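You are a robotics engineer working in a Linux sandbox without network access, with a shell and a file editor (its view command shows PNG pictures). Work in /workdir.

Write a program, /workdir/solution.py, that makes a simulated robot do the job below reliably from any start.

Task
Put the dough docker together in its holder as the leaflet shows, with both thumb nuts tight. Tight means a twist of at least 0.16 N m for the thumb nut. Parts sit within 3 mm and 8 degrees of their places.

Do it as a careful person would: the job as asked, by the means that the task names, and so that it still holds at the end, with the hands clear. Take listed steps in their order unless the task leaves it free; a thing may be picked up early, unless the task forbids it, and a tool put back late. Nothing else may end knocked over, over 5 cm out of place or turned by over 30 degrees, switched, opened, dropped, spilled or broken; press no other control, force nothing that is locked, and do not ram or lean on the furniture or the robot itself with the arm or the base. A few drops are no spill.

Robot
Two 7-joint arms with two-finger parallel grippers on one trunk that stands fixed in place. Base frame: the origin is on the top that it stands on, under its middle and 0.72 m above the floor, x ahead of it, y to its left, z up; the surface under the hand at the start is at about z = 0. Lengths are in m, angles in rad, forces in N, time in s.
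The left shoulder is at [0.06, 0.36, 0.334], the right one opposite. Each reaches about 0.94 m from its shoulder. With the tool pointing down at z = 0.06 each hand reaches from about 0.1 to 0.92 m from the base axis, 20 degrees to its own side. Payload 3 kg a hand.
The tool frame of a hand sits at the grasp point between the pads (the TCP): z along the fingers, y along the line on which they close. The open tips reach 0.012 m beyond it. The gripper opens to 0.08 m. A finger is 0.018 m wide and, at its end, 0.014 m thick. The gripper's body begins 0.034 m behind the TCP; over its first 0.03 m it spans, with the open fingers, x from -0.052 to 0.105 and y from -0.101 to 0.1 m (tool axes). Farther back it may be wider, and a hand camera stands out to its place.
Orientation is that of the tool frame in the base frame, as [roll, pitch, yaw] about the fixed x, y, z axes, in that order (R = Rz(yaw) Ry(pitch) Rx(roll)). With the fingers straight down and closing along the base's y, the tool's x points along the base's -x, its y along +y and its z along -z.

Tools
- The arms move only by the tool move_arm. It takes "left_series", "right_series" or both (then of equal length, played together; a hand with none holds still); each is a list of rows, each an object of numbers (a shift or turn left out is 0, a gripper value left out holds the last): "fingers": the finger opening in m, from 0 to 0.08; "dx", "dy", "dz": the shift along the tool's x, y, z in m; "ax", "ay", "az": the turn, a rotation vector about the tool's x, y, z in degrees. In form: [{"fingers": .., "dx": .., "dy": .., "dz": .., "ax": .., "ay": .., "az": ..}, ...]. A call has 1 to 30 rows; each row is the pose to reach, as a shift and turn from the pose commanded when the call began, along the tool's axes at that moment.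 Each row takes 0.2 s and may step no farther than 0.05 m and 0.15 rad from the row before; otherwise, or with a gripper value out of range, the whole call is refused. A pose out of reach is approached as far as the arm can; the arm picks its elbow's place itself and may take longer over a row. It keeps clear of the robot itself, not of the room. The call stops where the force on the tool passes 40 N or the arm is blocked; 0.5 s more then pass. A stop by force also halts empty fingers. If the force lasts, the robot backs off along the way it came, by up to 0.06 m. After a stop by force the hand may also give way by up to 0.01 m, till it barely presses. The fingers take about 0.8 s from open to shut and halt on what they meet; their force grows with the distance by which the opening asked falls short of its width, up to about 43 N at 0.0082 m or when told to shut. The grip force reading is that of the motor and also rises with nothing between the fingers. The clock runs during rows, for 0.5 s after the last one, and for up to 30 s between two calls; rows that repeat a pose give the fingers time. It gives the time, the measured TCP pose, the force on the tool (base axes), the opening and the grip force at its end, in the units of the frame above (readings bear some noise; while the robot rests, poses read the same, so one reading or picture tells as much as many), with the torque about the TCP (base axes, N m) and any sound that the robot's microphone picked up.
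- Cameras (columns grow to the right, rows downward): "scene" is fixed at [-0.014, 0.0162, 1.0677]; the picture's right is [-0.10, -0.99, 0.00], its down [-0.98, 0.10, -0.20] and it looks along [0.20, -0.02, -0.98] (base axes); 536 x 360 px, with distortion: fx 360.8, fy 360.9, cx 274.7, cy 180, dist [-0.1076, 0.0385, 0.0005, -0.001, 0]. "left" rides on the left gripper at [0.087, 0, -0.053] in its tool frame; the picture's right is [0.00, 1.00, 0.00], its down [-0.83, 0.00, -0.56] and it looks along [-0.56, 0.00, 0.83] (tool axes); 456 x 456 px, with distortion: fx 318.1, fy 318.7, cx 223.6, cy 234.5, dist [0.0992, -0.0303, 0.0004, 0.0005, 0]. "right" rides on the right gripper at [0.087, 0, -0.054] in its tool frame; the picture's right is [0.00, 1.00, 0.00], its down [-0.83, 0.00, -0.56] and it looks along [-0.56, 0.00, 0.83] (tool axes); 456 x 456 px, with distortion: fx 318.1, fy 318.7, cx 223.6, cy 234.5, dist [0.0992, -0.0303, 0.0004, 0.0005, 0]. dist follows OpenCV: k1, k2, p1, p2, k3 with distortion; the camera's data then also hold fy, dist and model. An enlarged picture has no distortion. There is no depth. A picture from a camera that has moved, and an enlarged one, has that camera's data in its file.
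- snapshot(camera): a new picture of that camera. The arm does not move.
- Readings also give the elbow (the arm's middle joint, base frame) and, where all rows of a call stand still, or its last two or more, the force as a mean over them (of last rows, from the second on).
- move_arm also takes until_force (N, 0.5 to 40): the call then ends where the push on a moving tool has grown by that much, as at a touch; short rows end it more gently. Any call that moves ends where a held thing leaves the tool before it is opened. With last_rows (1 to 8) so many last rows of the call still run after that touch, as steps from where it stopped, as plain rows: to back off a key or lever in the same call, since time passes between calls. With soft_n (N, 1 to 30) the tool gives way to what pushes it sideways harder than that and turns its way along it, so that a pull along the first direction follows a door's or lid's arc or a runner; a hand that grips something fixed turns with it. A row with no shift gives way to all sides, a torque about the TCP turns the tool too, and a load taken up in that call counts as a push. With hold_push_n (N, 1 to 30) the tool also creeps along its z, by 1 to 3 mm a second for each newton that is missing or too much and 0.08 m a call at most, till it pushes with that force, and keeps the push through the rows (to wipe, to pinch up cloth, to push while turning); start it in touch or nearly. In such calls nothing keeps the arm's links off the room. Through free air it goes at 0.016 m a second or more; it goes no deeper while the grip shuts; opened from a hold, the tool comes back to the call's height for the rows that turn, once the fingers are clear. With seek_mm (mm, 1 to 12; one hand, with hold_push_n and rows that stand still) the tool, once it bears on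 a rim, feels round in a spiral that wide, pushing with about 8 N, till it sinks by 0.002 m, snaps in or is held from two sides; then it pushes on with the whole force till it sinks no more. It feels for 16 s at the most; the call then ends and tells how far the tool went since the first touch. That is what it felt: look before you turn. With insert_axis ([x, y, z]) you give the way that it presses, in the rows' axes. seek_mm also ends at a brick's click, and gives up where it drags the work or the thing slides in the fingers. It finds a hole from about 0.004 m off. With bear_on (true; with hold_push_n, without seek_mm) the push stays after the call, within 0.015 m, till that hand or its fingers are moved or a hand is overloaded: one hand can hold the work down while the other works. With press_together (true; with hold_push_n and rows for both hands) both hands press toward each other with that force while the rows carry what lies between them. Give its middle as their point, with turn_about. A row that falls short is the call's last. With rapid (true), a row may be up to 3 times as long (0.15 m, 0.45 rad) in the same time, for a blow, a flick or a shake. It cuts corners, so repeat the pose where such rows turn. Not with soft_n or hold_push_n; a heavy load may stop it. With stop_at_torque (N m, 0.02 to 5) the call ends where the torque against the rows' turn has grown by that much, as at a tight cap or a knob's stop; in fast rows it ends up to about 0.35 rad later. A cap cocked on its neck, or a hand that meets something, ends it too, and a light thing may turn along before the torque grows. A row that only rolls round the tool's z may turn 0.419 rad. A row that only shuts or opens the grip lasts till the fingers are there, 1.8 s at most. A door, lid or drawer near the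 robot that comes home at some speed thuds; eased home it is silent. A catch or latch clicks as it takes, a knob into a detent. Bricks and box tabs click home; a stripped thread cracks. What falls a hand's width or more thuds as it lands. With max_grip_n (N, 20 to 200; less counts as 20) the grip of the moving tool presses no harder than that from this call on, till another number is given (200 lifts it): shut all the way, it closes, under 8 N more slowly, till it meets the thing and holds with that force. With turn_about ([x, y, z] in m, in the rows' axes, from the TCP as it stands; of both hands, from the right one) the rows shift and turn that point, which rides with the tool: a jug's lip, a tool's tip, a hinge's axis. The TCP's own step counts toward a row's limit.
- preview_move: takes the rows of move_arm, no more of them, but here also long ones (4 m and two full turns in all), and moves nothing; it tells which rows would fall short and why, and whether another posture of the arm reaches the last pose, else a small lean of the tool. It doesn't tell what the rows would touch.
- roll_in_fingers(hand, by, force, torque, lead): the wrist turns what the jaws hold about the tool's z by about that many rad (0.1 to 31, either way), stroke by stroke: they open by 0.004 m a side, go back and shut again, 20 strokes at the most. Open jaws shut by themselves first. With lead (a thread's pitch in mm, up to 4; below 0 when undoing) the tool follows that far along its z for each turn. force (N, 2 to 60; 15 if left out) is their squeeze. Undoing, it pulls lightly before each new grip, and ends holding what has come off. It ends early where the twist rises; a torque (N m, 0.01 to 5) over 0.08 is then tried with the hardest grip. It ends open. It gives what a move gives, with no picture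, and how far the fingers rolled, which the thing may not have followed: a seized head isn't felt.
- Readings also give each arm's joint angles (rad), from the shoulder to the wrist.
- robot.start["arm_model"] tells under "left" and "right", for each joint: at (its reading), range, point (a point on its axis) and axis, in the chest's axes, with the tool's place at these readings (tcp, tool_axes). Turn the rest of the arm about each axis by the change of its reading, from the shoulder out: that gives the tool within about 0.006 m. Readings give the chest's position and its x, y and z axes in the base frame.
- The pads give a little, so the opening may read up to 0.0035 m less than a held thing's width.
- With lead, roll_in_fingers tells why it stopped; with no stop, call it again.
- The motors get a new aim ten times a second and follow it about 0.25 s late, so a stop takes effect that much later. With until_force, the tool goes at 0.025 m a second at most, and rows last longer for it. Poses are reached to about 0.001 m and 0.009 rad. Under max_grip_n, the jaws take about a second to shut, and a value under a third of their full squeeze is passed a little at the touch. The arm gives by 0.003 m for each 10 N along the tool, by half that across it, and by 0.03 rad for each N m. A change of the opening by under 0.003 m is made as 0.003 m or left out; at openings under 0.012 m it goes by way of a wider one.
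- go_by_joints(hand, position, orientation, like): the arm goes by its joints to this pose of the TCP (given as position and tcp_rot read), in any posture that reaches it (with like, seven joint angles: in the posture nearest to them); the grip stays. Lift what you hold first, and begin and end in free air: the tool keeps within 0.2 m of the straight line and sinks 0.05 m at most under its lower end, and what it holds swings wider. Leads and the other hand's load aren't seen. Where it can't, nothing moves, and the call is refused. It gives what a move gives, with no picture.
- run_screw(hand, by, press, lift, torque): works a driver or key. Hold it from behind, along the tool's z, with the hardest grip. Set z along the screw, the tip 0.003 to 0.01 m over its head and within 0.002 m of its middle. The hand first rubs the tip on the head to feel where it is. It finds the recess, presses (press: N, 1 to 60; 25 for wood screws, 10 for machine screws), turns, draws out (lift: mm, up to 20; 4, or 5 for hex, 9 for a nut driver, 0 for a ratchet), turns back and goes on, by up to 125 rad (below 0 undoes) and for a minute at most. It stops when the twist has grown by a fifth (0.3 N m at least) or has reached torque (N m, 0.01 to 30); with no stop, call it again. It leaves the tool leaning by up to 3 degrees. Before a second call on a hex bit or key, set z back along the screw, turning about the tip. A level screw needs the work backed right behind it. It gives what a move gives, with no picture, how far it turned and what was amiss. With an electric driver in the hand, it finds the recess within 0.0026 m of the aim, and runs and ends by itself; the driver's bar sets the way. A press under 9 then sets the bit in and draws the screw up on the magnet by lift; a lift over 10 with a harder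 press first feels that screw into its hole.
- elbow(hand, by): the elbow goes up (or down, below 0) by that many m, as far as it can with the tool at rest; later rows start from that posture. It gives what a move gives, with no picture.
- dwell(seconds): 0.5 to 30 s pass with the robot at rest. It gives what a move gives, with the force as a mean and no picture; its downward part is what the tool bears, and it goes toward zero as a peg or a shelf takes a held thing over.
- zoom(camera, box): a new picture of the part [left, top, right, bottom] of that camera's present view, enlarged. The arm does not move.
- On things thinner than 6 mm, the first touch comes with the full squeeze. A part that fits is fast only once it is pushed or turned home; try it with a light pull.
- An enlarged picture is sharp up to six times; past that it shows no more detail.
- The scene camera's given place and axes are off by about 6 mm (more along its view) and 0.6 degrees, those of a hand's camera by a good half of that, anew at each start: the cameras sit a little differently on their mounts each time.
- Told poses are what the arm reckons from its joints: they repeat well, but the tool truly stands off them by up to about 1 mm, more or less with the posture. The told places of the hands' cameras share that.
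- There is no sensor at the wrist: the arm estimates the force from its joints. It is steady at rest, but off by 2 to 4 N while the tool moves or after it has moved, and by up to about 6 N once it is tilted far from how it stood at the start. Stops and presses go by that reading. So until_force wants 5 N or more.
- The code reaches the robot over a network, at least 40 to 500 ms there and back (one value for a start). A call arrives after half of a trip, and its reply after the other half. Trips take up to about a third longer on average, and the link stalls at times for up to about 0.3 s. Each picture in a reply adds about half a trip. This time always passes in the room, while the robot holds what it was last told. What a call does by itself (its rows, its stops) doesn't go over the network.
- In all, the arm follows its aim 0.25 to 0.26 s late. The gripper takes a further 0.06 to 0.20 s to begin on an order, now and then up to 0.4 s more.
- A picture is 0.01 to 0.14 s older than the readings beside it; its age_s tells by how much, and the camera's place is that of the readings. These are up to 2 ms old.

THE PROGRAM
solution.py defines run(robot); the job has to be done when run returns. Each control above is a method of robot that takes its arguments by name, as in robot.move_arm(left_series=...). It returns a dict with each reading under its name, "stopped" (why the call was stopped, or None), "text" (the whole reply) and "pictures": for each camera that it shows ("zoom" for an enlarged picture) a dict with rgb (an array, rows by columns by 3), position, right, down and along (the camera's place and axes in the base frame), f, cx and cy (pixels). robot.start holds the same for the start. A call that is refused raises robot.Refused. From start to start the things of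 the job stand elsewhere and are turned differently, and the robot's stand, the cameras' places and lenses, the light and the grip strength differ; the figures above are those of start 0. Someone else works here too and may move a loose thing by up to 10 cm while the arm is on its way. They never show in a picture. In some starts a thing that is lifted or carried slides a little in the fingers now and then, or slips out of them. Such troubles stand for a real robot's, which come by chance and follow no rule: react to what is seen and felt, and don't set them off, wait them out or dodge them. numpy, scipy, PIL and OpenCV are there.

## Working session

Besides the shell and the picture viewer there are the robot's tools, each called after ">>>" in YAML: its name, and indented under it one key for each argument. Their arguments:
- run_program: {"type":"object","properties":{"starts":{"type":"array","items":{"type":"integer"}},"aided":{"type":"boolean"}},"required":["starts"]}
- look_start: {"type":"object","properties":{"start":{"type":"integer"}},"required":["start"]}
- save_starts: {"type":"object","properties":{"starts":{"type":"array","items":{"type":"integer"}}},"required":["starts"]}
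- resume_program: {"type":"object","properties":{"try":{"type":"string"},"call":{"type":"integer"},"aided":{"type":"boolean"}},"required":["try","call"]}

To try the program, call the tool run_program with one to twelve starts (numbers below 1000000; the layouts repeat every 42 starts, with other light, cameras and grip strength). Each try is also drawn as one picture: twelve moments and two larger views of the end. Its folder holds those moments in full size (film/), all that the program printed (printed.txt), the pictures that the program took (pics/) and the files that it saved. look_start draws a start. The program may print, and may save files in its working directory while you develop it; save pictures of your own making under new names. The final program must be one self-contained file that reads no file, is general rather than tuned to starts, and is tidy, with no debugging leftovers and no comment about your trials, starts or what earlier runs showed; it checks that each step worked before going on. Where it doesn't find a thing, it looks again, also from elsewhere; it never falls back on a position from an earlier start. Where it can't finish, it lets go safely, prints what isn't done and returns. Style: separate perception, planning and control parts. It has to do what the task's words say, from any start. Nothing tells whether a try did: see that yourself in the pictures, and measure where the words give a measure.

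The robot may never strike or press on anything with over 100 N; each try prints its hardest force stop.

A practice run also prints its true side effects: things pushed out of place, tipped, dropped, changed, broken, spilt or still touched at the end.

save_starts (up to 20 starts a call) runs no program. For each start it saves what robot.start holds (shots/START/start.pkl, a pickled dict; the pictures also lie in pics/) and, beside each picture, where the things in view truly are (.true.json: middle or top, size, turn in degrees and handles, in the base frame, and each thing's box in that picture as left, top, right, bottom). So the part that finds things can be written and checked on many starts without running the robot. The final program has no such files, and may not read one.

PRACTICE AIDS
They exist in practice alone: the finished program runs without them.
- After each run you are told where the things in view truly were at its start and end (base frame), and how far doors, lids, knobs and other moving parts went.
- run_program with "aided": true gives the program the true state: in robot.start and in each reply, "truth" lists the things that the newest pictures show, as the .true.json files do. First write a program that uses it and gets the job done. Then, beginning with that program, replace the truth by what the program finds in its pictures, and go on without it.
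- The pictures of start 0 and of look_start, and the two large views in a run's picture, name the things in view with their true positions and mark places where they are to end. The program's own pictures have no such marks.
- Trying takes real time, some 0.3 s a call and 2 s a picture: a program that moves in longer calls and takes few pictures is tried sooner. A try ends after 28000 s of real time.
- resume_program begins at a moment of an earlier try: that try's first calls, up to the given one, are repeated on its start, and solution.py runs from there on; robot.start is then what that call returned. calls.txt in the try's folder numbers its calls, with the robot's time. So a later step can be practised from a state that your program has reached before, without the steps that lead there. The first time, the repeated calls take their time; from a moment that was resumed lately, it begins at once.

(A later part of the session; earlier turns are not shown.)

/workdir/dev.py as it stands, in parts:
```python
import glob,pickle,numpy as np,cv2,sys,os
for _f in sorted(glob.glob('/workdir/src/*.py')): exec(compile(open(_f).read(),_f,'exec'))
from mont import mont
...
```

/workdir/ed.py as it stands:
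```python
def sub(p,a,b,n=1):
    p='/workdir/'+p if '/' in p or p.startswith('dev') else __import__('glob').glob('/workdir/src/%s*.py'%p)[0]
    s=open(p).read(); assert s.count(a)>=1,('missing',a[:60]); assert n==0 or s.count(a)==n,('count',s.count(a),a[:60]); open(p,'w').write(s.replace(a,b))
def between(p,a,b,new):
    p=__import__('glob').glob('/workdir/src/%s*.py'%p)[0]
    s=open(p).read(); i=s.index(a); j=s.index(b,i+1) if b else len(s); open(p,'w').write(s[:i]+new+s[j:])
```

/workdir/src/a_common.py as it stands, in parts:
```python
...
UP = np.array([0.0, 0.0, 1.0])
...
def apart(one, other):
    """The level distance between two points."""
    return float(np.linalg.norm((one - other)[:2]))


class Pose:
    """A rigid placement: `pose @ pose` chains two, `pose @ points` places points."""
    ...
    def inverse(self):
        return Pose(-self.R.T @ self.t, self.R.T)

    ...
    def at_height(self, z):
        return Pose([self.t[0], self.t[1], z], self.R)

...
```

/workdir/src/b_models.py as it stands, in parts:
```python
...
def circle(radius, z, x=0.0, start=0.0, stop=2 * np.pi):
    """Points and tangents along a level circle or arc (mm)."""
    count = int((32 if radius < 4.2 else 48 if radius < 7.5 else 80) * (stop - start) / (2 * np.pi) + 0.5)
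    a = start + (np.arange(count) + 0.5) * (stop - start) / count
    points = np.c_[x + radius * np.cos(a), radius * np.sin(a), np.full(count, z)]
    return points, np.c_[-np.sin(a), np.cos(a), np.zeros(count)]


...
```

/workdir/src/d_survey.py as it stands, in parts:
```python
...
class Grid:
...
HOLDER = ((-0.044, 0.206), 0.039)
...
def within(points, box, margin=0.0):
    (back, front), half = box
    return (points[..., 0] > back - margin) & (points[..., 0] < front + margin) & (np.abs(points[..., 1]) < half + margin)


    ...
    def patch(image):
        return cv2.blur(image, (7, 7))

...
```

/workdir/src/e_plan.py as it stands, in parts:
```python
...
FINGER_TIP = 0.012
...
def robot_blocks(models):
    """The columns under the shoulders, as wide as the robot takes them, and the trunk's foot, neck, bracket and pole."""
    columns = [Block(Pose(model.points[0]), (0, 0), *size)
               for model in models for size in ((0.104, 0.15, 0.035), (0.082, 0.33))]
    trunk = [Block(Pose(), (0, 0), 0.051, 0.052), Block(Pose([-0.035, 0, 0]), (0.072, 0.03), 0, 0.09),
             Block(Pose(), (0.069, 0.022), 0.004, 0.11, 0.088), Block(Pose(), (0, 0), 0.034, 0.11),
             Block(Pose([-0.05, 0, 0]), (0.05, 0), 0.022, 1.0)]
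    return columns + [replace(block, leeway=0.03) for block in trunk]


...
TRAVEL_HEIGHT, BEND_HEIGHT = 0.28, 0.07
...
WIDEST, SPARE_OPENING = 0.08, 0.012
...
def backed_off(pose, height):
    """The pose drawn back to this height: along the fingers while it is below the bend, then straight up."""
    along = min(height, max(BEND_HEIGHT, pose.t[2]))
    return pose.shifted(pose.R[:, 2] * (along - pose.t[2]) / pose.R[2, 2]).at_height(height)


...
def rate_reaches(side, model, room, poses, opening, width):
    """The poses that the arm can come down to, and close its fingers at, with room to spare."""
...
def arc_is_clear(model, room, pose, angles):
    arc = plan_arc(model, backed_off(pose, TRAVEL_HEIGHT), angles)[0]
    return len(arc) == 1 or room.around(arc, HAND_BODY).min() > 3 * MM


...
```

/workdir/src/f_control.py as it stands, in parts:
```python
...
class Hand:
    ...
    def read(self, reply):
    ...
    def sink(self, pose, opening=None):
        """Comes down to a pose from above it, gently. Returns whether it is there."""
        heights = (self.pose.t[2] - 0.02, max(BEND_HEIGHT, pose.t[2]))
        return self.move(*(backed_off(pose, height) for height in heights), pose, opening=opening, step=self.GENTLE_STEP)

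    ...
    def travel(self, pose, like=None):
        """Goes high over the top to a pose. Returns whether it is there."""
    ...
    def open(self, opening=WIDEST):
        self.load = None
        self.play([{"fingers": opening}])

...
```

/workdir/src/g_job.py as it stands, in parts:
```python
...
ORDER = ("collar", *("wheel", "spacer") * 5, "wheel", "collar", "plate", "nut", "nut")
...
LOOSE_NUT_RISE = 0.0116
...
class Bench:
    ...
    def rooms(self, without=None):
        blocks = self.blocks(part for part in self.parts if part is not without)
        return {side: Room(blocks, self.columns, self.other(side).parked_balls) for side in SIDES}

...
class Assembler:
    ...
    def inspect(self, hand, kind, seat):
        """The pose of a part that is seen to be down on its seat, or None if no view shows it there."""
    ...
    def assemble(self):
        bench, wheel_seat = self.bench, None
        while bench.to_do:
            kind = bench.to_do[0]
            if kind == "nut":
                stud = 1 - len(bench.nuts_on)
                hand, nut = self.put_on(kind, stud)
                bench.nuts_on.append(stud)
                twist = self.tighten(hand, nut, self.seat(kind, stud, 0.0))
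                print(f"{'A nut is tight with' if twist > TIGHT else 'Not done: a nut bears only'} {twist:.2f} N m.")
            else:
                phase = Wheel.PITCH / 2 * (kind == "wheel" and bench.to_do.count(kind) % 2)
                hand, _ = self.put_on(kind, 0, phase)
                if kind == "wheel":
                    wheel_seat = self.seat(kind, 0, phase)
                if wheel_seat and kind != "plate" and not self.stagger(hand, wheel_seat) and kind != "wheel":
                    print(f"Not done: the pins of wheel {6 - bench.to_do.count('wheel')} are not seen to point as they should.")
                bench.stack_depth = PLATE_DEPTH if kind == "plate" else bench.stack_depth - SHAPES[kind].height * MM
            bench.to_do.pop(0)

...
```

```bash
cd /workdir && cp -r src src_bak_0900 && cat > wrap.py <<'EOF'
import glob,ast,io,tokenize,re
LIM=120
def breaks(line, stack0):
    """candidate (score, pos, indent) for breaking a line inside brackets"""
    out=[]; stack=list(stack0); i=0; q=None
    while i<len(line):
        c=line[i]
        if q:
            if c==q: q=None
        elif c in '"\'': q=c
        elif c in '([{': stack.append(i+1)
        elif c in ')]}': stack.pop()
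        elif c==' ' and stack and line[:i].strip():
            rest=line[i+1:]
            kind=None
            if re.match(r'(for|if|and|or|else) ',rest): kind=0 if not rest.startswith('else') else 0.5
            elif line[i-1]==',': kind=0.2
            elif re.match(r'[+\-] ',rest): kind=0.3
            if kind is not None and i<=LIM and stack[-1]+len(rest)<=LIM:
                out.append((len(stack)+kind-i/1000,i,stack[-1]))
        i+=1
    return sorted(out),stack
left=[]
for f in sorted(glob.glob('src/*.py')):
    s=open(f).read(); res=[]; stack=[]; doc=False
    for n,line in enumerate(s.split('\n')):
        if '"""' in line or doc or line.strip().startswith('#'):
            if line.count('"""')==1: doc=not doc
            if len(line)>LIM: left.append((f,n+1,line))
            res.append(line); continue
        b,st=breaks(line,stack)
        if len(line)>LIM:
            if b:
                _,i,ind=b[0]
                l1,l2=line[:i],' '*ind+line[i+1:]
                print(l1);print(l2);print()
                res+=[l1,l2]; st=breaks(l2,breaks(l1,stack)[1])[1]; stack=st; continue
            left.append((f,n+1,line))
        stack=st; res.append(line)
    t='\n'.join(res)
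    assert ast.dump(ast.parse(s))==ast.dump(ast.parse(t))
    open(f.replace('src/','/tmp/w_'),'w').write(t)
print('LEFT')
for l in left: print(l)
EOF
python3 wrap.py
```

```text
            found += [circle(self.bore, -self.height), circle(self.neck, -self.height),
                      circle(self.neck, -self.head - 0.3),

    return (shape.height / 2 * abs(pose.R[2, 2]) + shape.reach * np.sin(pose.lean)
            + shape.half * abs(pose.R[2, 0])) * MM

        jacobian = np.array([((view.project(points + 1e-5 * m) - pixels) * normals).sum(axis=1)
                             for m in moves]).T / 1e-5

    old = cv2.warpPerspective(before.tints, shift, view.image.shape[1::-1],
                              flags=cv2.WARP_INVERSE_MAP | cv2.INTER_LINEAR,

            for towards in np.linspace(0, 2 * np.pi, max(1, round((12 if shape.period else 30) * np.sin(lean))),
                                       endpoint=False)]

    return max((Fit(pose, sum(fit_score(view, shape, pose) for view in views)) for pose in poses),
               key=lambda fit: fit.score)

            guesses.append(at_best_depth(coarse, shape, fit.pose, view.camera.t,
                                         spot[2] + np.arange(-0.008, 0.04, 0.003)))

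    return (points[..., 0] > back - margin) & (points[..., 0] < front + margin) & (np.abs(points[..., 1]) < half
                                                                                   + margin)

            moved, there = (cv2.warpPerspective(image, shift, mean.shape[::-1],
                                                flags=cv2.WARP_INVERSE_MAP | cv2.INTER_LINEAR)

            np.minimum(alike, (patch(there) > 0.99) * 2 * shared / (spread + patch(moved ** 2) - moved_mean ** 2
                                                                    + grain), out=alike)

            inverse = np.linalg.solve(jacobian @ jacobian.transpose(0, 2, 1) + 1e-4 * np.eye(6),
                                      jacobian).transpose(0, 2, 1)

            wish = 0.5 * (np.clip(angles, self.limits[0] + 0.4, self.limits[1] - 0.4) - angles) + 0.04 * (seeds
                                                                                                          - angles)

        shoulder = [points[1] + s * out * axes[1] - drop * UP for s in (-1, 1)
                    for out, drop in ((0.07, 0), (0.035, 0.08))]

        angles, spare = model.solve([backed_off(pose, pose.t[2] + share * (TRAVEL_HEIGHT - pose.t[2]))
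                                     for pose in poses], angles)

            in zip(poses, angles, costs, (margin > 0.04) & (steered > 0)) if ok
            and arc_is_clear(model, room, pose, posture)]

    return Pose(point - R @ (-ahead, aside, 0.008),
                R).at_height(height + FINGER_TIP * np.cos(tilt) + 0.009 * abs(np.sin(tilt)))

    grasps = [grasp for side in rooms
              for grasp in rate_reaches(side, models[side], rooms[side], poses, width + SPARE_OPENING, width)]

                       + 2 * (1 - hold_on(part, grasp.pose))
                       + 30 * np.linalg.norm(part.middle - grasp.pose @ (0.003 * UP)))

             (ends, steep, 0, 0, 24, 0.9), (ends, steep, sweep, 0, 24, 1.2),
             (ends, (-30, 48), sweep + 0.003, 0, 72, 4.0),

                for grasp in rate_reaches(side, models[side], rooms[side], poses, WIDEST
                                          if aside else width + SPARE_OPENING, width):

             for quarter, half in enumerate((0.01, thick) * 2) for tilt in (0, -14, -25, 20, 40)
             for offset in {-aside, aside}]

            rakes = [rake for side in rooms
                     for rake in rate_reaches(side, models[side], rooms[side], poses, opening, opening)

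            for rake in sorted(rakes,
                               key=lambda rake: rake.cost + 50 * apart(rake.pose @ (FINGER_TIP * UP), point))[:12]:

                if part.astray or len(rate_reaches(rake.side, models[rake.side], rooms[rake.side], way, opening,
                                                   opening)) == 2:

        return sorted((reach for reach in reaches if not any(map(reach.is_like, failed))),
                      key=lambda reach: reach.cost)[:2]

                      for push in rate_reaches(side, models[side], room, pushing_poses(part, yaw, opening), opening,
                                               opening)]

        start, stop = (pose.shifted(np.clip(pose.t[0] - 0.38, 0, back) * np.array([-1, 0, 0.25]))
                       for pose in (here, there))

             + 0.3 * np.abs(spots[:, 1])
             + 20 * np.maximum(0, 0.35 - np.linalg.norm((spots - taker.points[0])[:, :2], axis=1)))

            way = [wedge(gap, corner, *stop)
                   for stop in ((0.037, error), (0.026, error), (0.0235, -0.15 * error), (0.037, 0))]

            way += [here.turned(share * swing).shifted(share * (there.t - here.t))
                    for share in np.arange(1, count + 1) / count]

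            self.play([dict(zip(("dx", "dy", "dz", "ax", "ay", "az"), np.r_[row.t, turn_vector(row.R) / DEG]),
                            **fingers)

        return self.move(*(backed_off(pose, height) for height in heights), pose, opening=opening,
                         step=self.GENTLE_STEP)

            if not self.move(self.pose.shifted(0.04 * away / np.linalg.norm(away)).at_height(TRAVEL_HEIGHT),
                             step=self.GENTLE_STEP):

        for distance, yaw, tilt in ((0.17, 0, 10), (0.3, 0, 20), (0.15, 45, 30), (0.13, 90, 0), (0.13, 40, -5),
                                    (0.13, -15, 0)):

        stack = self.frame @ np.vstack([circle(Wheel.reach, 0)[0] * MM - depth * UP
                                        for depth in (AXLE_LENGTH, self.stack_depth)])

        for station in sorted(STATIONS,
                              key=lambda station: (station[0] != self.active, np.linalg.norm(here - station[1:3]))):

            self.parts = [part for part in self.parts
                          if apart(part.middle, found.middle) > (0.01 if part.score > SURE else 0.03)]

        return min(parts, key=lambda part: (part.score < SURE, part.snags - 3.5 * part.astray,
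                                            apart(part.middle, bench.frame.t)))

                        key=lambda grasp: (flat_wheel and not is_upright(grasp.pose),
                                           grasp.cost + 0.1 * (grasp.side != bench.active)))

        if part.astray and (grasp is None
                            or part.snags > 1) and within(bench.frame.inverse() @ part.middle, HOLDER, 0.025):

            if hand.travel(backed_off(rest.pose, TRAVEL_HEIGHT),
                           rest.angles) and hand.sink(backed_off(rest.pose, 0.04)):

        return max((locate(view, shape, [pose], 0.002, (0.001, 0.001, 0.002, 0.03, 0.03, 0.1), tries=1)
                    for pose in best),

                placed = self.inspect(hand, kind, seat.at_height(bench.frame.t[2] + LOOSE_NUT_RISE)
                                      if kind == "nut" else seat)

LEFT
('src/e_plan.py', 149, '    """The columns under the shoulders, as wide as the robot takes them, and the trunk\'s foot, neck, bracket and pole."""')
('src/e_plan.py', 419, '    """The best way to draw a part along with a fingertip on top of it, as a reach and a shift that bears down, or None."""')
('src/e_plan.py', 516, '    """Open places on the top where a hand with this tilt can put down what it holds for the arm `taker`, the best first."""')
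('src/f_control.py', 90, '        """Goes to a pose by the joints, in stages if the robot will not do it in one. Returns whether nothing stopped it."""')
('src/g_job.py', 578, '        """Turns a nut down in a grip that slips before the thread can suffer. Returns the twist that it was felt to bear.')
('src/g_job.py', 617, '                    print(f"Not done: the pins of wheel {6 - bench.to_do.count(\'wheel\')} are not seen to point as they should.")')
```

```bash
cd /workdir && for f in /tmp/w_*.py; do cp $f src/${f#/tmp/w_}; done && python3 - <<'EOF'
from ed import *
sub('b','''            found += [circle(self.bore, -self.height), circle(self.neck, -self.height),
                      circle(self.neck, -self.head - 0.3),
''','''            found += [circle(self.bore, -self.height), circle(self.neck, -self.height),
                      circle(self.neck, -self.head - 0.3),
''')
sub('d','''    return (points[..., 0] > back - margin) & (points[..., 0] < front + margin) & (np.abs(points[..., 1]) < half
                                                                                   + margin)''',
'''    return ((points[..., 0] > back - margin) & (points[..., 0] < front + margin)
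            & (np.abs(points[..., 1]) < half + margin))''')
sub('d','''            np.minimum(alike, (patch(there) > 0.99) * 2 * shared / (spread + patch(moved ** 2) - moved_mean ** 2
                                                                    + grain), out=alike)''',
'''            spreads = spread + patch(moved ** 2) - moved_mean ** 2 + grain
            np.minimum(alike, (patch(there) > 0.99) * 2 * shared / spreads, out=alike)''')
sub('e','''            wish = 0.5 * (np.clip(angles, self.limits[0] + 0.4, self.limits[1] - 0.4) - angles) + 0.04 * (seeds
                                                                                                          - angles)''',
'''            wish = (0.5 * (np.clip(angles, self.limits[0] + 0.4, self.limits[1] - 0.4) - angles)
                    + 0.04 * (seeds - angles))''')
sub('e','''            in zip(poses, angles, costs, (margin > 0.04) & (steered > 0)) if ok
            and arc_is_clear(model, room, pose, posture)]''','''            in zip(poses, angles, costs, (margin > 0.04) & (steered > 0))
            if ok and arc_is_clear(model, room, pose, posture)]''')
sub('e','''    return Pose(point - R @ (-ahead, aside, 0.008),
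                R).at_height(height + FINGER_TIP * np.cos(tilt) + 0.009 * abs(np.sin(tilt)))''',
'''    rise = height + FINGER_TIP * np.cos(tilt) + 0.009 * abs(np.sin(tilt))
    return Pose(point - R @ (-ahead, aside, 0.008), R).at_height(rise)''')
sub('e','''                for grasp in rate_reaches(side, models[side], rooms[side], poses, WIDEST
                                          if aside else width + SPARE_OPENING, width):''',
'''                for grasp in rate_reaches(side, models[side], rooms[side], poses,
                                          WIDEST if aside else width + SPARE_OPENING, width):''')
sub('e','''            for rake in sorted(rakes,
                               key=lambda rake: rake.cost + 50 * apart(rake.pose @ (FINGER_TIP * UP), point))[:12]:''',
'''            rakes.sort(key=lambda rake: rake.cost + 50 * apart(rake.pose @ (FINGER_TIP * UP), point))
            for rake in rakes[:12]:''')
sub('e','''                if part.astray or len(rate_reaches(rake.side, models[rake.side], rooms[rake.side], way, opening,
                                                   opening)) == 2:''',
'''                model, room = models[rake.side], rooms[rake.side]
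                if part.astray or len(rate_reaches(rake.side, model, room, way, opening, opening)) == 2:''')
sub('g','''        if part.astray and (grasp is None
                            or part.snags > 1) and within(bench.frame.inverse() @ part.middle, HOLDER, 0.025):''',
'''        at_holder = within(bench.frame.inverse() @ part.middle, HOLDER, 0.025)
        if part.astray and at_holder and (grasp is None or part.snags > 1):''')
sub('g','''            if hand.travel(backed_off(rest.pose, TRAVEL_HEIGHT),
                           rest.angles) and hand.sink(backed_off(rest.pose, 0.04)):''',
'''            if (hand.travel(backed_off(rest.pose, TRAVEL_HEIGHT), rest.angles)
                    and hand.sink(backed_off(rest.pose, 0.04))):''')
sub('g','''                placed = self.inspect(hand, kind, seat.at_height(bench.frame.t[2] + LOOSE_NUT_RISE)
                                      if kind == "nut" else seat)''',
'''                if kind == "nut":
                    seat = seat.at_height(bench.frame.t[2] + LOOSE_NUT_RISE)
                placed = self.inspect(hand, kind, seat)''')
sub('e',"The columns under the shoulders, as wide as the robot takes them, and the trunk's foot, neck, bracket and pole.","The columns under the shoulders, as wide as the robot takes them, and the parts of the trunk.")
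sub('e',"The best way to draw a part along with a fingertip on top of it, as a reach and a shift that bears down, or None.","The best way to draw a part along under a fingertip, as a reach and a shift that bears down, or None.")
sub('e',"Open places on the top where a hand with this tilt can put down what it holds for the arm `taker`, the best first.","Open places where a hand with this tilt can put down what it holds for the arm `taker`, the best first.")
sub('f',"Goes to a pose by the joints, in stages if the robot will not do it in one. Returns whether nothing stopped it.","Goes to a pose by the joints, in stages if need be. Returns whether nothing stopped it.")
sub('g',"Turns a nut down in a grip that slips before the thread can suffer. Returns the twist that it was felt to bear.","Turns a nut down in a grip that slips before the thread can suffer. Returns the twist that it bore.")
sub('g','''                    print(f"Not done: the pins of wheel {6 - bench.to_do.count('wheel')} are not seen to point as they should.")''',
'''                    number = ORDER.count("wheel") - bench.to_do.count("wheel")
                    print(f"Not done: the pins of wheel {number} are not seen to point as they should.")''')
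EOF
awk 'length>120 {print FILENAME":"FNR": ("length") "$0}' src/*.py; cat src/e_plan.py | sed -n 1,330p
```

```text
# ======================================================================================
# Planning: the arms, the room they have, and the choice of a grasp
# ======================================================================================

class ArmModel:
    """The kinematics of one arm, for many postures at once. The robot gives its own links a berth."""
    BERTH = 0.022
    EASY = np.array([0.0, 0.2, 0.0, 2.2, 0.0, 0.8, -0.6])
    ELBOW_SWING, ELBOW_RESERVE = 0.9, 0.07

    def __init__(self, start, side):
        model = start["arm_model"][side]
        chest = Pose(start["chest position"], np.transpose(start["chest axes"]))
        self.rest, self.limits = np.array(model["at"]), np.array(model["range"]).T
        self.limits[:, 2] = -self.ELBOW_SWING, self.ELBOW_SWING
        self.limits[1, 3] -= self.ELBOW_RESERVE
        self.points = chest @ model["point"]
        self.axes = np.array([axis / np.linalg.norm(axis) for axis in np.array(model["axis"]) @ chest.R.T])
        self.tool = chest @ Pose(model["tcp"], Rotation.from_matrix(np.transpose(model["tool_axes"])).as_matrix())

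    def forward(self, angles):
        """The tool's positions and axes, and each joint's point and axis."""
        R, t = np.tile(np.eye(3), (len(angles), 1, 1)), np.zeros((len(angles), 3))
        points, axes = [], []
        for point, axis, change in zip(self.points, self.axes, (angles - self.rest).T):
            points.append(R @ point + t)
            axes.append(R @ axis)
            R = R @ Rotation.from_rotvec(np.outer(change, axis)).as_matrix()
            t = points[-1] - R @ point
        return R @ self.tool.t + t, R @ self.tool.R, np.stack(points, 1), np.stack(axes, 1)

    def facing(self, poses):
        """Easy postures that face the poses and have the wrist rolled for them."""
        angles = np.tile(self.EASY, (len(poses), 1))
        ahead = np.array([pose.t for pose in poses]) - self.points[0]
        angles[:, 0] = np.arctan2(ahead[:, 1], ahead[:, 0]) * self.axes[0, 2]
        _, R, _, axes = self.forward(angles)
        roll = np.array([heading(pose) - heading(Pose(R=now)) for pose, now in zip(poses, R)]) * np.sign(axes[:, 6, 2])
        middle = self.limits[:, 6].mean()
        angles[:, 6] = np.clip(middle + wrap(angles[:, 6] + roll - middle), *self.limits[:, 6])
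        return angles

    def solve(self, poses, seeds=None):
        """Joint angles for the poses, and how far they stay from their stops (below 0: out of reach)."""
        seeds = self.facing(poses) if seeds is None else np.broadcast_to(seeds, (len(poses), 7))
        goal_t, goal_R = np.array([pose.t for pose in poses]), np.array([pose.R for pose in poses])
        angles = seeds.copy()
        for count in range(50):
            t, R, points, axes = self.forward(angles)
            error = np.c_[goal_t - t, 0.3 * turn_vector(goal_R @ R.transpose(0, 2, 1))]
            jacobian = np.concatenate([np.cross(axes, t[:, None] - points), 0.3 * axes], axis=2).transpose(0, 2, 1)
            inverse = np.linalg.solve(jacobian @ jacobian.transpose(0, 2, 1) + 1e-4 * np.eye(6),
                                      jacobian).transpose(0, 2, 1)
            wish = (0.5 * (np.clip(angles, self.limits[0] + 0.4, self.limits[1] - 0.4) - angles)
                    + 0.04 * (seeds - angles))
            wish *= count < 42
            step = wish + np.einsum("nij,nj->ni", inverse, error - np.einsum("nij,nj->ni", jacobian, wish))
            angles = np.clip(angles + step / np.maximum(1, np.abs(step).max(axis=1, keepdims=True) / 0.3), *self.limits)
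        margin = np.minimum(angles - self.limits[0], self.limits[1] - angles).min(axis=1)
        return angles, np.where(np.linalg.norm(error, axis=1) < MM, margin, -1.0)

    def forearm(self, angles):
        """Balls (centres, radii) that cover the arm from the elbow to the wrist."""
        _, R, points, axes = self.forward(angles)
        elbow, wrist, side = points[:, 3], points[:, 4], points[:, 4] - 0.075 * axes[:, 5]
        knuckle = points[:, 6] - 0.107 * R[:, :, 2]
        centres = [elbow, 0.7 * elbow + 0.3 * wrist, 0.45 * elbow + 0.55 * wrist, 0.25 * elbow + 0.75 * side,
                   side, wrist, (wrist + knuckle) / 2, knuckle]
        return np.stack(centres, 1), np.array([0.11, 0.08, 0.07, 0.055, 0.056, 0.056, 0.056, 0.056])

    def whole(self, angles):
        """Balls that cover the arm in one posture from its shoulder to its hand."""
        t, _, points, axes = (found[0] for found in self.forward(angles[None]))
        centres, radii = self.forearm(angles[None])
        shoulder = [points[1] + s * out * axes[1] - drop * UP for s in (-1, 1)
                    for out, drop in ((0.07, 0), (0.035, 0.08))]
        upper = [points[1] + share * (points[3] - points[1]) for share in (0.3, 0.6)]
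        radii = np.r_[radii, [0.06] * 4, 0.08, 0.08, 0.12] + self.BERTH
        return np.vstack([centres[0], shoulder, upper, (t + points[6]) / 2]), radii


def lattice(xs, ys, zs, step=0.011):
    """Points on the level layers `zs` of a box."""
    spans = (np.linspace(low, high, int(np.ceil((high - low) / step)) + 1) for low, high in (xs, ys))
    return np.stack(np.meshgrid(*spans, zs), axis=-1).reshape(-1, 3)


FINGER_TIP = 0.012
HAND_BODY = np.vstack([lattice((-0.022, 0.022), (-0.101, 0.101), (-0.034, -0.08)),
                       lattice((-0.03, 0.03), (-0.095, 0.095), (-0.115,), 0.02),
                       lattice((-0.052, -0.03), (-0.016, 0.016), (-0.042, -0.08)),
                       lattice((0.075, 0.098), (-0.013, 0.013), (-0.047,)),
                       lattice((0.03, 0.111), (-0.013, 0.013), (-0.067,), 0.014),
                       circle(45, -105)[0][::3] * MM, circle(45, -150)[0][::3] * MM])


def finger_points(opening, width):
    """Points on all that the fingers sweep as they close from this opening to this width."""
    one = np.vstack([lattice((-0.009, 0.009), (width / 2, opening / 2 + 0.014), (FINGER_TIP, 0.002), 0.007),
                     lattice((-0.011, 0.011), (width / 2, opening / 2 + 0.026), (-0.014,), 0.013)])
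    return np.vstack([one, one * (1, -1, 1)])


@dataclass
class Block:
    """An upright box with rounded corners. `leeway` is how far the robot can steer its forearm round it by itself."""
    pose: Pose
    half: tuple
    radius: float
    top: float
    bottom: float = -1.0
    leeway: float = 0.0
    loose: bool = False

    def distance(self, points):
        local = np.abs((points[..., :2] - self.pose.t[:2]) @ turn(self.pose.yaw * UP)[:2, :2])
        beside = np.linalg.norm(np.maximum(local - self.half, 0), axis=-1) - self.radius
        above = np.maximum(points[..., 2] - self.top, self.bottom - points[..., 2])
        return np.hypot(np.maximum(beside, 0), np.maximum(above, 0)) + np.minimum(np.maximum(beside, above), 0)


def block_of(part):
    shape, top = part.shape, part.middle[2] + half_rise(part.shape, part.pose)
    return Block(upright(part.middle, part.pose.yaw), (shape.half * MM, 0.0), shape.reach * MM, top, loose=True)


def holder_blocks(frame, stack_top):
    """The holder with its rails and handle rest, and the frame with what is on its axle."""
    def block(back, front, half, radius, top):
        return Block(frame @ Pose([(back + front) / 2, 0, 0]), ((front - back) / 2, half), radius, top)

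    tip, span = frame.t[2], STUD_SPAN * MM
    return [block(*HOLDER[0], HOLDER[1], 0, 0.011), block(HOLDER[0][0], 0.09, HOLDER[1], 0, 0.022),
            block(0.139, 0.164, 0.027, 0, 0.092), block(span, 0.19, 0, 0.016, 0.098),
            block(0, 0, 0, 0.005, tip), block(span, span, 0, 0.009, tip),
            block(0, 0, 0, Wheel.reach * MM, min(stack_top, tip - 0.029)),
            block(0, span, 0, 0.014, stack_top * (stack_top > tip - 0.015))]


WALL_AHEAD = 0.448


def wall_blocks(frame):
    """The wall behind the holder, and the window sill that juts out from it."""
    return [Block(frame @ Pose([WALL_AHEAD + 1, 0, 0]), (1, 2), 0, 2.0),
            Block(frame @ Pose([WALL_AHEAD, -0.5, 0]), (0.046, 0.636), 0, 0.194, 0.15)]


def robot_blocks(models):
    """The columns under the shoulders, as wide as the robot takes them, and the parts of the trunk."""
    columns = [Block(Pose(model.points[0]), (0, 0), *size)
               for model in models for size in ((0.104, 0.15, 0.035), (0.082, 0.33))]
    trunk = [Block(Pose(), (0, 0), 0.051, 0.052), Block(Pose([-0.035, 0, 0]), (0.072, 0.03), 0, 0.09),
             Block(Pose(), (0.069, 0.022), 0.004, 0.11, 0.088), Block(Pose(), (0, 0), 0.034, 0.11),
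             Block(Pose([-0.05, 0, 0]), (0.05, 0), 0.022, 1.0)]
    return columns + [replace(block, leeway=0.03) for block in trunk]


def columns_under(points, known, step=6 * MM):
    """Fills the space under raised points, leaving out specks and the blocks that are known anyway."""
    points = points[np.min([block.distance(points) for block in known], axis=0) > 0.02]
    cells, counts = np.unique(np.round(points / step), axis=0, return_counts=True)
    tree = cKDTree(cells)
    cells = cells[np.array([counts[near].sum() for near in tree.query_ball_point(cells, 2.5)]) >= 45]
    filled = [cell - (0, 0, drop) for cell in cells for drop in range(int(cell[2]))]
    return np.unique(np.reshape(filled + [(0, 0, -1000)], (-1, 3)), axis=0) * step


class Room:
    """What the hands must keep clear of."""
    FAR = 0.06

    def __init__(self, blocks, columns, balls=((), ())):
        self.blocks, self.columns, self.balls = blocks, columns, balls

    def distance(self, points, lenient=False):
        flat, far = points.reshape(-1, 3), 2 * self.FAR
        nearest, middle = np.full(len(flat), far), flat.mean(axis=0)
        reach = np.linalg.norm(flat - middle, axis=1).max() + far
        if self.columns.query(middle)[0] < reach:
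            nearest = np.minimum(nearest, self.columns.query(flat, distance_upper_bound=far)[0] - 3 * MM)
        for block in self.blocks:
            if block.distance(middle) < reach:
                nearest = np.minimum(nearest, block.distance(flat) + lenient * block.leeway)
        for centre, radius in zip(*self.balls):
            if np.linalg.norm(centre - middle) - radius < reach:
                nearest = np.minimum(nearest, np.linalg.norm(flat - centre, axis=1) - radius)
        return nearest.reshape(points.shape[:-1])

    def around(self, poses, points):
        """For each tool pose, the least room around points that ride with the tool."""
        return self.distance(np.array([pose @ points for pose in poses])).min(axis=1)

    def around_arm(self, model, angles, lenient=False):
        centres, radii = model.forearm(angles)
        return (self.distance(centres[:, 2:], lenient) - radii[2:]).min(axis=1)

    def around_swing(self, model, start, stop):
        """The least room around the forearm and the hand while the joints turn evenly between two postures."""
        postures = np.linspace(start, stop, 20)
        poses = [Pose(t, R) for t, R in zip(*model.forward(postures)[:2])]
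        hand = np.vstack([HAND_BODY[::3], finger_points(WIDEST, 0.0)[::3]])
        return min(self.around_arm(model, postures).min(), self.around(poses, hand).min())


TRAVEL_HEIGHT, BEND_HEIGHT = 0.28, 0.07
WIDTHS = {"collar": 0.025, "spacer": 0.022, "wheel": 0.057, "plate": 0.028, "nut": 0.026}
WIDEST, SPARE_OPENING = 0.08, 0.012


@dataclass
class Reach:
    """A tool pose near the top, with the posture in which the arm comes to rest above it.

    The fingers come down with `opening` and close to `width` there.
    """
    side: str
    pose: Pose
    opening: float
    width: float
    angles: np.ndarray
    cost: float

    @property
    def closes(self):
        return self.width < self.opening

    def is_like(self, other):
        return (self.side == other.side and np.linalg.norm(self.pose.t - other.pose.t) < 0.015
                and np.linalg.norm(turn_vector(self.pose.R @ other.pose.R.T)) < 17 * DEG)


def backed_off(pose, height):
    """The pose drawn back to this height: along the fingers while it is below the bend, then straight up."""
    along = min(height, max(BEND_HEIGHT, pose.t[2]))
    return pose.shifted(pose.R[:, 2] * (along - pose.t[2]) / pose.R[2, 2]).at_height(height)


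def shortfall(have, want):
    return np.maximum(0, 1 - have / want) ** 2


def rate_reaches(side, model, room, poses, opening, width):
    """The poses that the arm can come down to, and close its fingers at, with room to spare."""
    if not poses:
        return []
    fingers = room.around(poses, finger_points(opening, width))
    body = np.full(len(poses), room.FAR)
    free = np.flatnonzero(fingers > 1 * MM)
    for rise in (0, 0.025, 0.06, 0.11, 0.18, 0.26):
        if len(free):
            raised = [backed_off(poses[i], poses[i].t[2] + rise) for i in free]
            points = np.vstack([HAND_BODY, finger_points(opening, opening)]) if rise > 0.05 else HAND_BODY
            body[free] = np.minimum(body[free], room.around(raised, points))
            free = free[body[free] > 3 * MM]
    if not len(free):
        return []
    poses = [poses[i] for i in free]
    angles, (margin, arm, steered) = None, np.ones((3, len(poses)))
    for share in (0, 0.4, 1):
        angles, spare = model.solve([backed_off(pose, pose.t[2] + share * (TRAVEL_HEIGHT - pose.t[2]))
                                     for pose in poses], angles)
        margin, arm = np.minimum(margin, spare), np.minimum(arm, room.around_arm(model, angles))
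        steered = np.minimum(steered, room.around_arm(model, angles, lenient=True))
    stretch = np.array([apart(pose.t, model.points[0]) for pose in poses])
    costs = (shortfall(fingers[free], 0.008) + 2 * shortfall(body[free], 0.025) + 2 * shortfall(arm, 0.03)
             + 1.5 * shortfall(margin, 0.35) + 2 * np.maximum(0, stretch - 0.55)
             + 0.06 * np.abs([heading(pose) for pose in poses]))
    return [Reach(side, pose, opening, width, posture, cost) for pose, posture, cost, ok
            in zip(poses, angles, costs, (margin > 0.04) & (steered > 0))
            if ok and arc_is_clear(model, room, pose, posture)]


def arc_is_clear(model, room, pose, angles):
    arc = plan_arc(model, backed_off(pose, TRAVEL_HEIGHT), angles)[0]
    return len(arc) == 1 or room.around(arc, HAND_BODY).min() > 3 * MM


def can_hover(model, room, pose):
    """Whether the arm reaches a pose high over the top with room to spare."""
    angles, margin = model.solve([pose])
    return margin[0] > 0.05 and min(room.around([pose], HAND_BODY)[0], room.around_arm(model, angles)[0]) > 0.02


def tips_at(point, yaw, tilt, height, aside=0.0, ahead=0.0):
    """The tool pose whose fingertips have a point this far aside and ahead, and their lowest edge at this height."""
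    R = pointing_down(yaw, tilt)
    rise = height + FINGER_TIP * np.cos(tilt) + 0.009 * abs(np.sin(tilt))
    return Pose(point - R @ (-ahead, aside, 0.008), R).at_height(rise)


def is_upright(tool):
    """Whether a hand leans little enough to lower a part over the studs."""
    return -5 * DEG < tilt_of(tool) < 20 * DEG and abs(tool.R[2, 1]) < 0.2


def follow(tool, part, before):
    """A tool pose that was planned for a part at the pose `before`, moved along with the part.

    A part on the top that seems to lie high shows that the hand is lower than it reckons.
    """
    spin = wrap(part.pose.yaw - before.yaw, part.shape.period) if part.shape.period and not part.astray else 0.0
    shift = part.middle - middle_of(part.shape, before)
    if not part.astray:
        shift[2] = np.clip(part.pose.t[2] - (part.shape.height + 0.3) * MM, 0, 2 * MM)
    elif part.middle[2] < 0.012:
        shift[2] = 0.0
    return tool.turned(spin * UP, before.t).shifted(shift)


def grasp_yaws(part, count=24):
    """A wheel is taken by two pins on each side, and the plate across its width."""
    if part.kind == "wheel":
        return part.pose.yaw + (np.arange(12) + 0.5) * Wheel.PITCH
    if part.kind == "plate":
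        return part.pose.yaw + np.arange(2) * np.pi
    return np.arange(count) * 2 * np.pi / count


TILTS = np.arange(-30, 49, 3) * DEG
SOME_TILTS = np.array([-30, -18, -6, 6, 18, 33, 48]) * DEG


def righting(shape, held):
    """The tilt at which a hand holds a part as nearly upright as it can, and the lean that is left then."""
    rises = np.array([pointing_down(0, tilt)[2] @ held.R[:, 2] for tilt in TILTS])
    rises = np.abs(rises) if shape.reversible else rises
    return TILTS[rises.argmax()], np.arccos(min(rises.max(), 1.0))
```

```bash
cd /workdir && sed -n 330,600p src/e_plan.py
```

```text
    return TILTS[rises.argmax()], np.arccos(min(rises.max(), 1.0))


def hold_on(part, tool):
    """How much of what the fingers would touch lies on their pads: of a line across the rim, or between two pins."""
    line = np.linspace(-1, 1, 9) * MM
    if part.kind == "wheel":
        touch = part.middle + np.outer(7 * line, np.cross(part.pose.R[:, 2], tool.R[:, 1]))
    else:
        touch = part.pose @ np.outer(4 * line - 5 * MM, UP)
    x, _, z = (tool.inverse() @ touch).T
    return np.mean((np.abs(x) < 0.008) & (z < FINGER_TIP - 1 * MM) & (z > -0.005))


def stray_grasps(part, models, rooms):
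    """Ways to take by its rim a part that lies anyhow, so that the hand can lay it down as flat as may be."""
    def askew(yaw):
        across = turn(yaw * UP)[:, 1] @ part.pose.R
        return np.hypot(across[2], across[0] * (part.kind == "plate"))

    yaws = np.arange(72) * 5 * DEG
    yaws = yaws[[askew(yaw) < min(map(askew, yaws)) + 0.1 for yaw in yaws]]
    heights = {max(0.0015, part.middle[2] - depth) for depth in (0.012, 0.007, 0.0035, 0.002)}
    poses = [tips_at(part.middle, yaw, tilt, height, 0.0, ahead) for yaw in yaws[::1 + len(yaws) // 30]
             for tilt in SOME_TILTS for height in heights for ahead in (-0.004, 0.0, 0.004)]
    poses = [pose for pose in poses if hold_on(part, pose) > (0.8 if part.kind == "wheel" else 0.4)]
    width = WIDTHS[part.kind]
    grasps = [grasp for side in rooms
              for grasp in rate_reaches(side, models[side], rooms[side], poses, width + SPARE_OPENING, width)]
    for grasp in grasps:
        tilt, left = righting(part.shape, grasp.pose.inverse() @ part.pose)
        grasp.cost += (5 * left + 0.3 * (abs(tilt) + abs(tilt_of(grasp.pose))) + 3 * askew(heading(grasp.pose))
                       + 2 * (1 - hold_on(part, grasp.pose))
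                       + 30 * np.linalg.norm(part.middle - grasp.pose @ (0.003 * UP)))
    return grasps


def plan_grasps(part, models, rooms, failed, strain):
    """Ways to take a part, leaving out those like any that failed; each costs its side's strain more.

    Where an upright hand is cramped, it tilts, takes the plate near an end, or stands aside with
    its fingers wide open, so that they sweep the part to their middle as they close.
    """
    if part.astray:
        return [grasp for grasp in stray_grasps(part, models, rooms) if not any(map(grasp.is_like, failed))]
    width, height = WIDTHS[part.kind], 0.005 if part.kind == "nut" else 0.0015
    sweep = (WIDEST - width - SPARE_OPENING) / 2
    ends = part.pose @ np.outer((-0.024, 0, 0.024) if part.kind == "plate" else (0,), (1, 0, 0))
    steep, middle = (0, -25, -18, -10, 30, 44), [part.pose.t]
    tiers = ((middle, (0,), 0, 0, 24, 0.0), (middle, (14,), 0, 0, 24, 0.35), (middle, (0, 14), sweep, 0, 24, 0.6),
             (ends, steep, 0, 0, 24, 0.9), (ends, steep, sweep, 0, 24, 1.2),
             (ends, (-30, 48), sweep + 0.003, 0, 72, 4.0),
             (ends, (-30, -25, -18), sweep, 0.004, 72, 5.0))
    grasps = []
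    for points, tilts, aside, ahead, count, extra in tiers:
        poses = [tips_at(point, yaw, tilt * DEG, height, offset, ahead) for point in points
                 for yaw in grasp_yaws(part, count) for tilt in tilts for offset in {-aside, aside}]
        for side in rooms:
            if not any(grasp.cost < extra + strain[side] for grasp in grasps):
                for grasp in rate_reaches(side, models[side], rooms[side], poses,
                                          WIDEST if aside else width + SPARE_OPENING, width):
                    grasp.cost += extra + strain[side] + 0.4 * abs(tilt_of(grasp.pose))
                    if not any(map(grasp.is_like, failed)):
                        grasps.append(grasp)
    return grasps


def openness(part, place, room, models):
    """How well a part could be taken at a place: the room of an upright hand, less for a place close to the robot."""
    shaft = np.vstack([HAND_BODY[::2] - (0, 0, rise) for rise in (0, 0.1, 0.2)])
    free = room.around([tips_at(place, yaw, 0.0, 0.002) for yaw in grasp_yaws(part)], shaft).max()
    shoulder = min(apart(place, model.points[0]) for model in models.values())
    return min(free, 0.03) - 0.5 * max(0.0, 0.16 - place[0]) - 0.5 * max(0.0, 0.2 - shoulder)


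def free_shifts(part, room, ahead):
    """The shifts by which a part can slide this way. It may shove loose parts that it touches already."""
    block, found = block_of(part), []
    middles = part.pose @ np.outer(np.linspace(-1, 1, 5) * block.half[0], (1, 0, 0)) - 4 * MM * UP
    firm = [other for other in room.blocks if not other.loose or other.distance(middles).min() > block.radius]
    for shift in np.outer((0.02, 0.04, 0.06, 0.08), ahead):
        if (Room(firm, room.columns).distance(middles + shift).min() < block.radius + 0.004
                or (part.pose.t + shift)[0] < min(part.pose.t[0], 0.08)):
            break
        found.append(shift)
    return found


def pushing_poses(part, yaw, opening):
    """Tool poses that stand behind a part with the closed fingertips, or with one of the open ones."""
    block, ahead = block_of(part), turn(yaw * UP)[:, 0]
    behind = block.radius + block.half[0] * abs(ahead @ part.pose.R[:, 0]) + 0.005
    aside, thick = (opening / 2 + 0.007, 0.007) if opening else (0.0, 0.014)
    poses = [tips_at(part.pose.t - (behind + half) * ahead, yaw + quarter * np.pi / 2, tilt * DEG, 0.002, offset)
             for quarter, half in enumerate((0.01, thick) * 2) for tilt in (0, -14, -25, 20, 40)
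             for offset in {-aside, aside}]
    return [pose for pose in poses if block.distance(pose @ finger_points(opening, opening)).min() > 1 * MM]


def plan_rake(part, shift, models, rooms, failed):
    """The best way to draw a part along under a fingertip, as a reach and a shift that bears down, or None."""
    def edge_on(point, yaw, tilt, aside):
        R = pointing_down(yaw, tilt)
        return Pose(point - R @ (-0.009 * np.sign(tilt), aside, FINGER_TIP), R)

    finger = WIDEST / 2 + 0.007
    for share in (0.0, 0.4, 0.7):
        point = part.middle + share * part.shape.radius * MM * shift / np.linalg.norm(shift) + 1 * MM * UP
        for opening, asides in ((0.0, (0.0, -0.007, 0.007)), (WIDEST, (-finger, finger))):
            poses = [edge_on(point, yaw, tilt, aside) for yaw in np.arange(24) * np.pi / 12
                     for tilt in SOME_TILTS for aside in asides]
            rakes = [rake for side in rooms
                     for rake in rate_reaches(side, models[side], rooms[side], poses, opening, opening)
                     if not any(map(rake.is_like, failed))]
            rakes.sort(key=lambda rake: rake.cost + 50 * apart(rake.pose @ (FINGER_TIP * UP), point))
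            for rake in rakes[:12]:
                way = [rake.pose.shifted(part_way * shift) for part_way in (0.5, 1)]
                model, room = models[rake.side], rooms[rake.side]
                if part.astray or len(rate_reaches(rake.side, model, room, way, opening, opening)) == 2:
                    return rake, shift - 3 * MM * UP
    return None


def off_holder(part, frame):
    """The shift that brings a part off the holder, to the nearer side."""
    aside = (frame.inverse() @ part.middle)[1]
    return np.sign(aside) * max(0.02, HOLDER[1] + part.shape.reach * MM - abs(aside)) * turn(frame.yaw * UP)[:, 1]


def plan_slide(part, models, rooms, failed, least_gain):
    """The best way to drag, push or rake a part to a more open place, as a reach and a shift, or None."""
    def best_two(reaches):
        return sorted((reach for reach in reaches if not any(map(reach.is_like, failed))),
                      key=lambda reach: reach.cost)[:2]

    def gain(shift):
        return np.diff([openness(part, part.pose.t + share * shift, rooms[SIDES[0]], models) for share in (0, 1)])[0]

    grasps, slides, gainful = plan_grasps(part, models, rooms, failed, dict.fromkeys(SIDES, 0.0)), [], []
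    for yaw in part.pose.yaw + np.arange(12) * np.pi / 6:
        shifts = free_shifts(part, rooms[SIDES[0]], turn(yaw * UP)[:, 0])
        gains = [gain(shift) for shift in shifts]
        if max(gains, default=-1) <= least_gain:
            continue
        gainful.append((max(gains), shifts[np.argmax(gains)]))
        for side, room in rooms.items():
            pushes = [push for opening in (0.0, WIDEST)
                      for push in rate_reaches(side, models[side], room, pushing_poses(part, yaw, opening), opening,
                                               opening)]
            for reach in best_two(grasp for grasp in grasps if grasp.side == side) + best_two(pushes):
                stops = [reach.pose.shifted(1.08 * shift) for shift in shifts]
                way, cost = rate_reaches(side, models[side], room, stops, reach.opening, reach.width), reach.cost
                for stop, wanted, shift, gained in zip(way, stops, shifts, gains):
                    if stop.pose is not wanted:
                        break
                    cost = max(cost, stop.cost)
                    if gained > least_gain:
                        slides.append((cost + (not reach.closes) - 150 * gained, reach, shift))
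    for gained, shift in sorted(gainful, key=lambda option: -option[0])[:3] * (not grasps):
        rake = plan_rake(part, shift, models, rooms, failed)
        if rake:
            slides.append((rake[0].cost + 3 - 150 * gained, *rake))
            break
    return min(slides, key=lambda slide: slide[0])[1:] if slides else None


def plan_arc(model, pose, angles):
    """Poses from this one out to the front of the robot, and the posture at the last.

    Near the trunk the arm turns about its shoulder alone, lest the hand cut across the trunk.
    """
    shoulder, axis = model.points[0], model.axes[0]
    out = pose.t - shoulder
    inward = np.arctan2(out[1], out[0]) * axis[2]
    turns = np.linspace(0, 1.0 - inward, 5) if inward > 1.3 else [0.0]
    return [pose.turned(angle * axis, shoulder) for angle in turns], angles + turns[-1] * np.eye(7)[0]


def plan_legs(model, angles, like):
    """Poses and postures, high and drawn in, that split a wide swing into legs which the joints can turn evenly."""
    count = int(abs(like[0] - angles[0]) / 1.2) + 1
    postures, legs = np.linspace(angles, like, count + 1), []
    for posture, t, R in list(zip(postures, *model.forward(postures)[:2]))[1:-1]:
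        out = (t - model.points[0]) * (1, 1, 0)
        pose = Pose(model.points[0] + 0.44 * out / np.linalg.norm(out), R).at_height(max(t[2], TRAVEL_HEIGHT + 0.03))
        legs.append((pose, model.solve([pose], posture)[0][0]))
    return legs


def plan_swing(model, room, here, angles, there, like):
    """The ends of a swing and the posture at its far end; ends near the wall are drawn back until there is room."""
    swings = []
    for back in (0.0, 0.04, 0.08, 0.12, 0.17):
        start, stop = (pose.shifted(np.clip(pose.t[0] - 0.38, 0, back) * np.array([-1, 0, 0.25]))
                       for pose in (here, there))
        postures = model.solve([start, stop], np.array([angles, like]))[0] if back else (angles, like)
        swings.append((room.around_swing(model, *postures), start, stop, postures[1]))
        if swings[-1][0] > 0.025:
            break
    return max(swings, key=lambda swing: swing[0])[1:]


def plan_rests(kind, side, model, room, tilt, taker):
    """Open places where a hand with this tilt can put down what it holds for the arm `taker`, the best first."""
    spots = lattice((0.15, 0.47), (-0.36, 0.36), (0.005,), 0.02)
    reach = {"wheel": 0.029, "plate": 0.05}.get(kind, 0.013)
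    costs = (2 * shortfall(room.distance(spots) - reach, 0.04) + 3 * shortfall(room.distance(spots + 0.05 * UP), 0.12)
             + 0.3 * np.abs(spots[:, 1])
             + 20 * np.maximum(0, 0.35 - np.linalg.norm((spots - taker.points[0])[:, :2], axis=1)))
    rests = []
    for i in [i for i in np.argsort(costs) if room.distance(spots[i]) > reach + 0.008][:60:2]:
        poses = [tips_at(spots[i], yaw, tilt, 0.003) for yaw in np.arange(6) * np.pi / 3]
        for rest in rate_reaches(side, model, room, poses, WIDTHS[kind] + SPARE_OPENING, 0.0):
            rest.cost += costs[i]
            rests.append(rest)
    return sorted(rests, key=lambda rest: rest.cost)


def plan_nudge(wheel, seat, side, model, room):
    """Tool poses that bring a corner of the closed fingertips between two pins and turn the wheel to its seat."""
    error = wrap(wheel.yaw - seat.yaw, Wheel.PITCH)

    def wedge(gap, corner, radius, off):
        R = pointing_down(gap + np.pi - corner * np.pi / 4, -12 * DEG)
        point = wheel.at_height(seat.t[2] - 4 * MM).t + radius * np.array([np.cos(gap + off), np.sin(gap + off), 0])
        return Pose(point - R @ (-0.009, corner * 0.014, FINGER_TIP - 2.5 * MM), R)

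    ways = []
    for gap in seat.yaw + (np.arange(12) + 0.5) * Wheel.PITCH:
        for corner in (-1, 1):
            way = [wedge(gap, corner, *stop)
                   for stop in ((0.037, error), (0.026, error), (0.0235, -0.15 * error), (0.037, 0))]
            reaches = rate_reaches(side, model, room, way[:3], 0.0, 0.0)
            if len(reaches) == 3:
                ways.append((max(reach.cost for reach in reaches), reaches[0], way))
    return min(ways, key=lambda way: way[0])[1:] if ways else None


def margin_at_studs(model, tool):
    """How much play the joints have left as the hand comes down over a stud; below zero it cannot."""
    return model.solve([tool.at_height(TRAVEL_HEIGHT), tool.at_height(0.135)])[1].min() - 0.03


def deepest_over_studs(tool, frame):
    """The lowest height of the tool at which the hand's body still clears the tips of both studs."""
    body = tool @ HAND_BODY
    tips = frame @ np.array([[0, 0, 0], [STUD_SPAN * MM, 0, 0]])
    over = np.linalg.norm(body[:, None, :2] - tips[:, :2], axis=2).min(axis=1) < 0.014
    return frame.t[2] + 0.006 - np.min(body[over, 2] - tool.t[2], initial=0.034)
```

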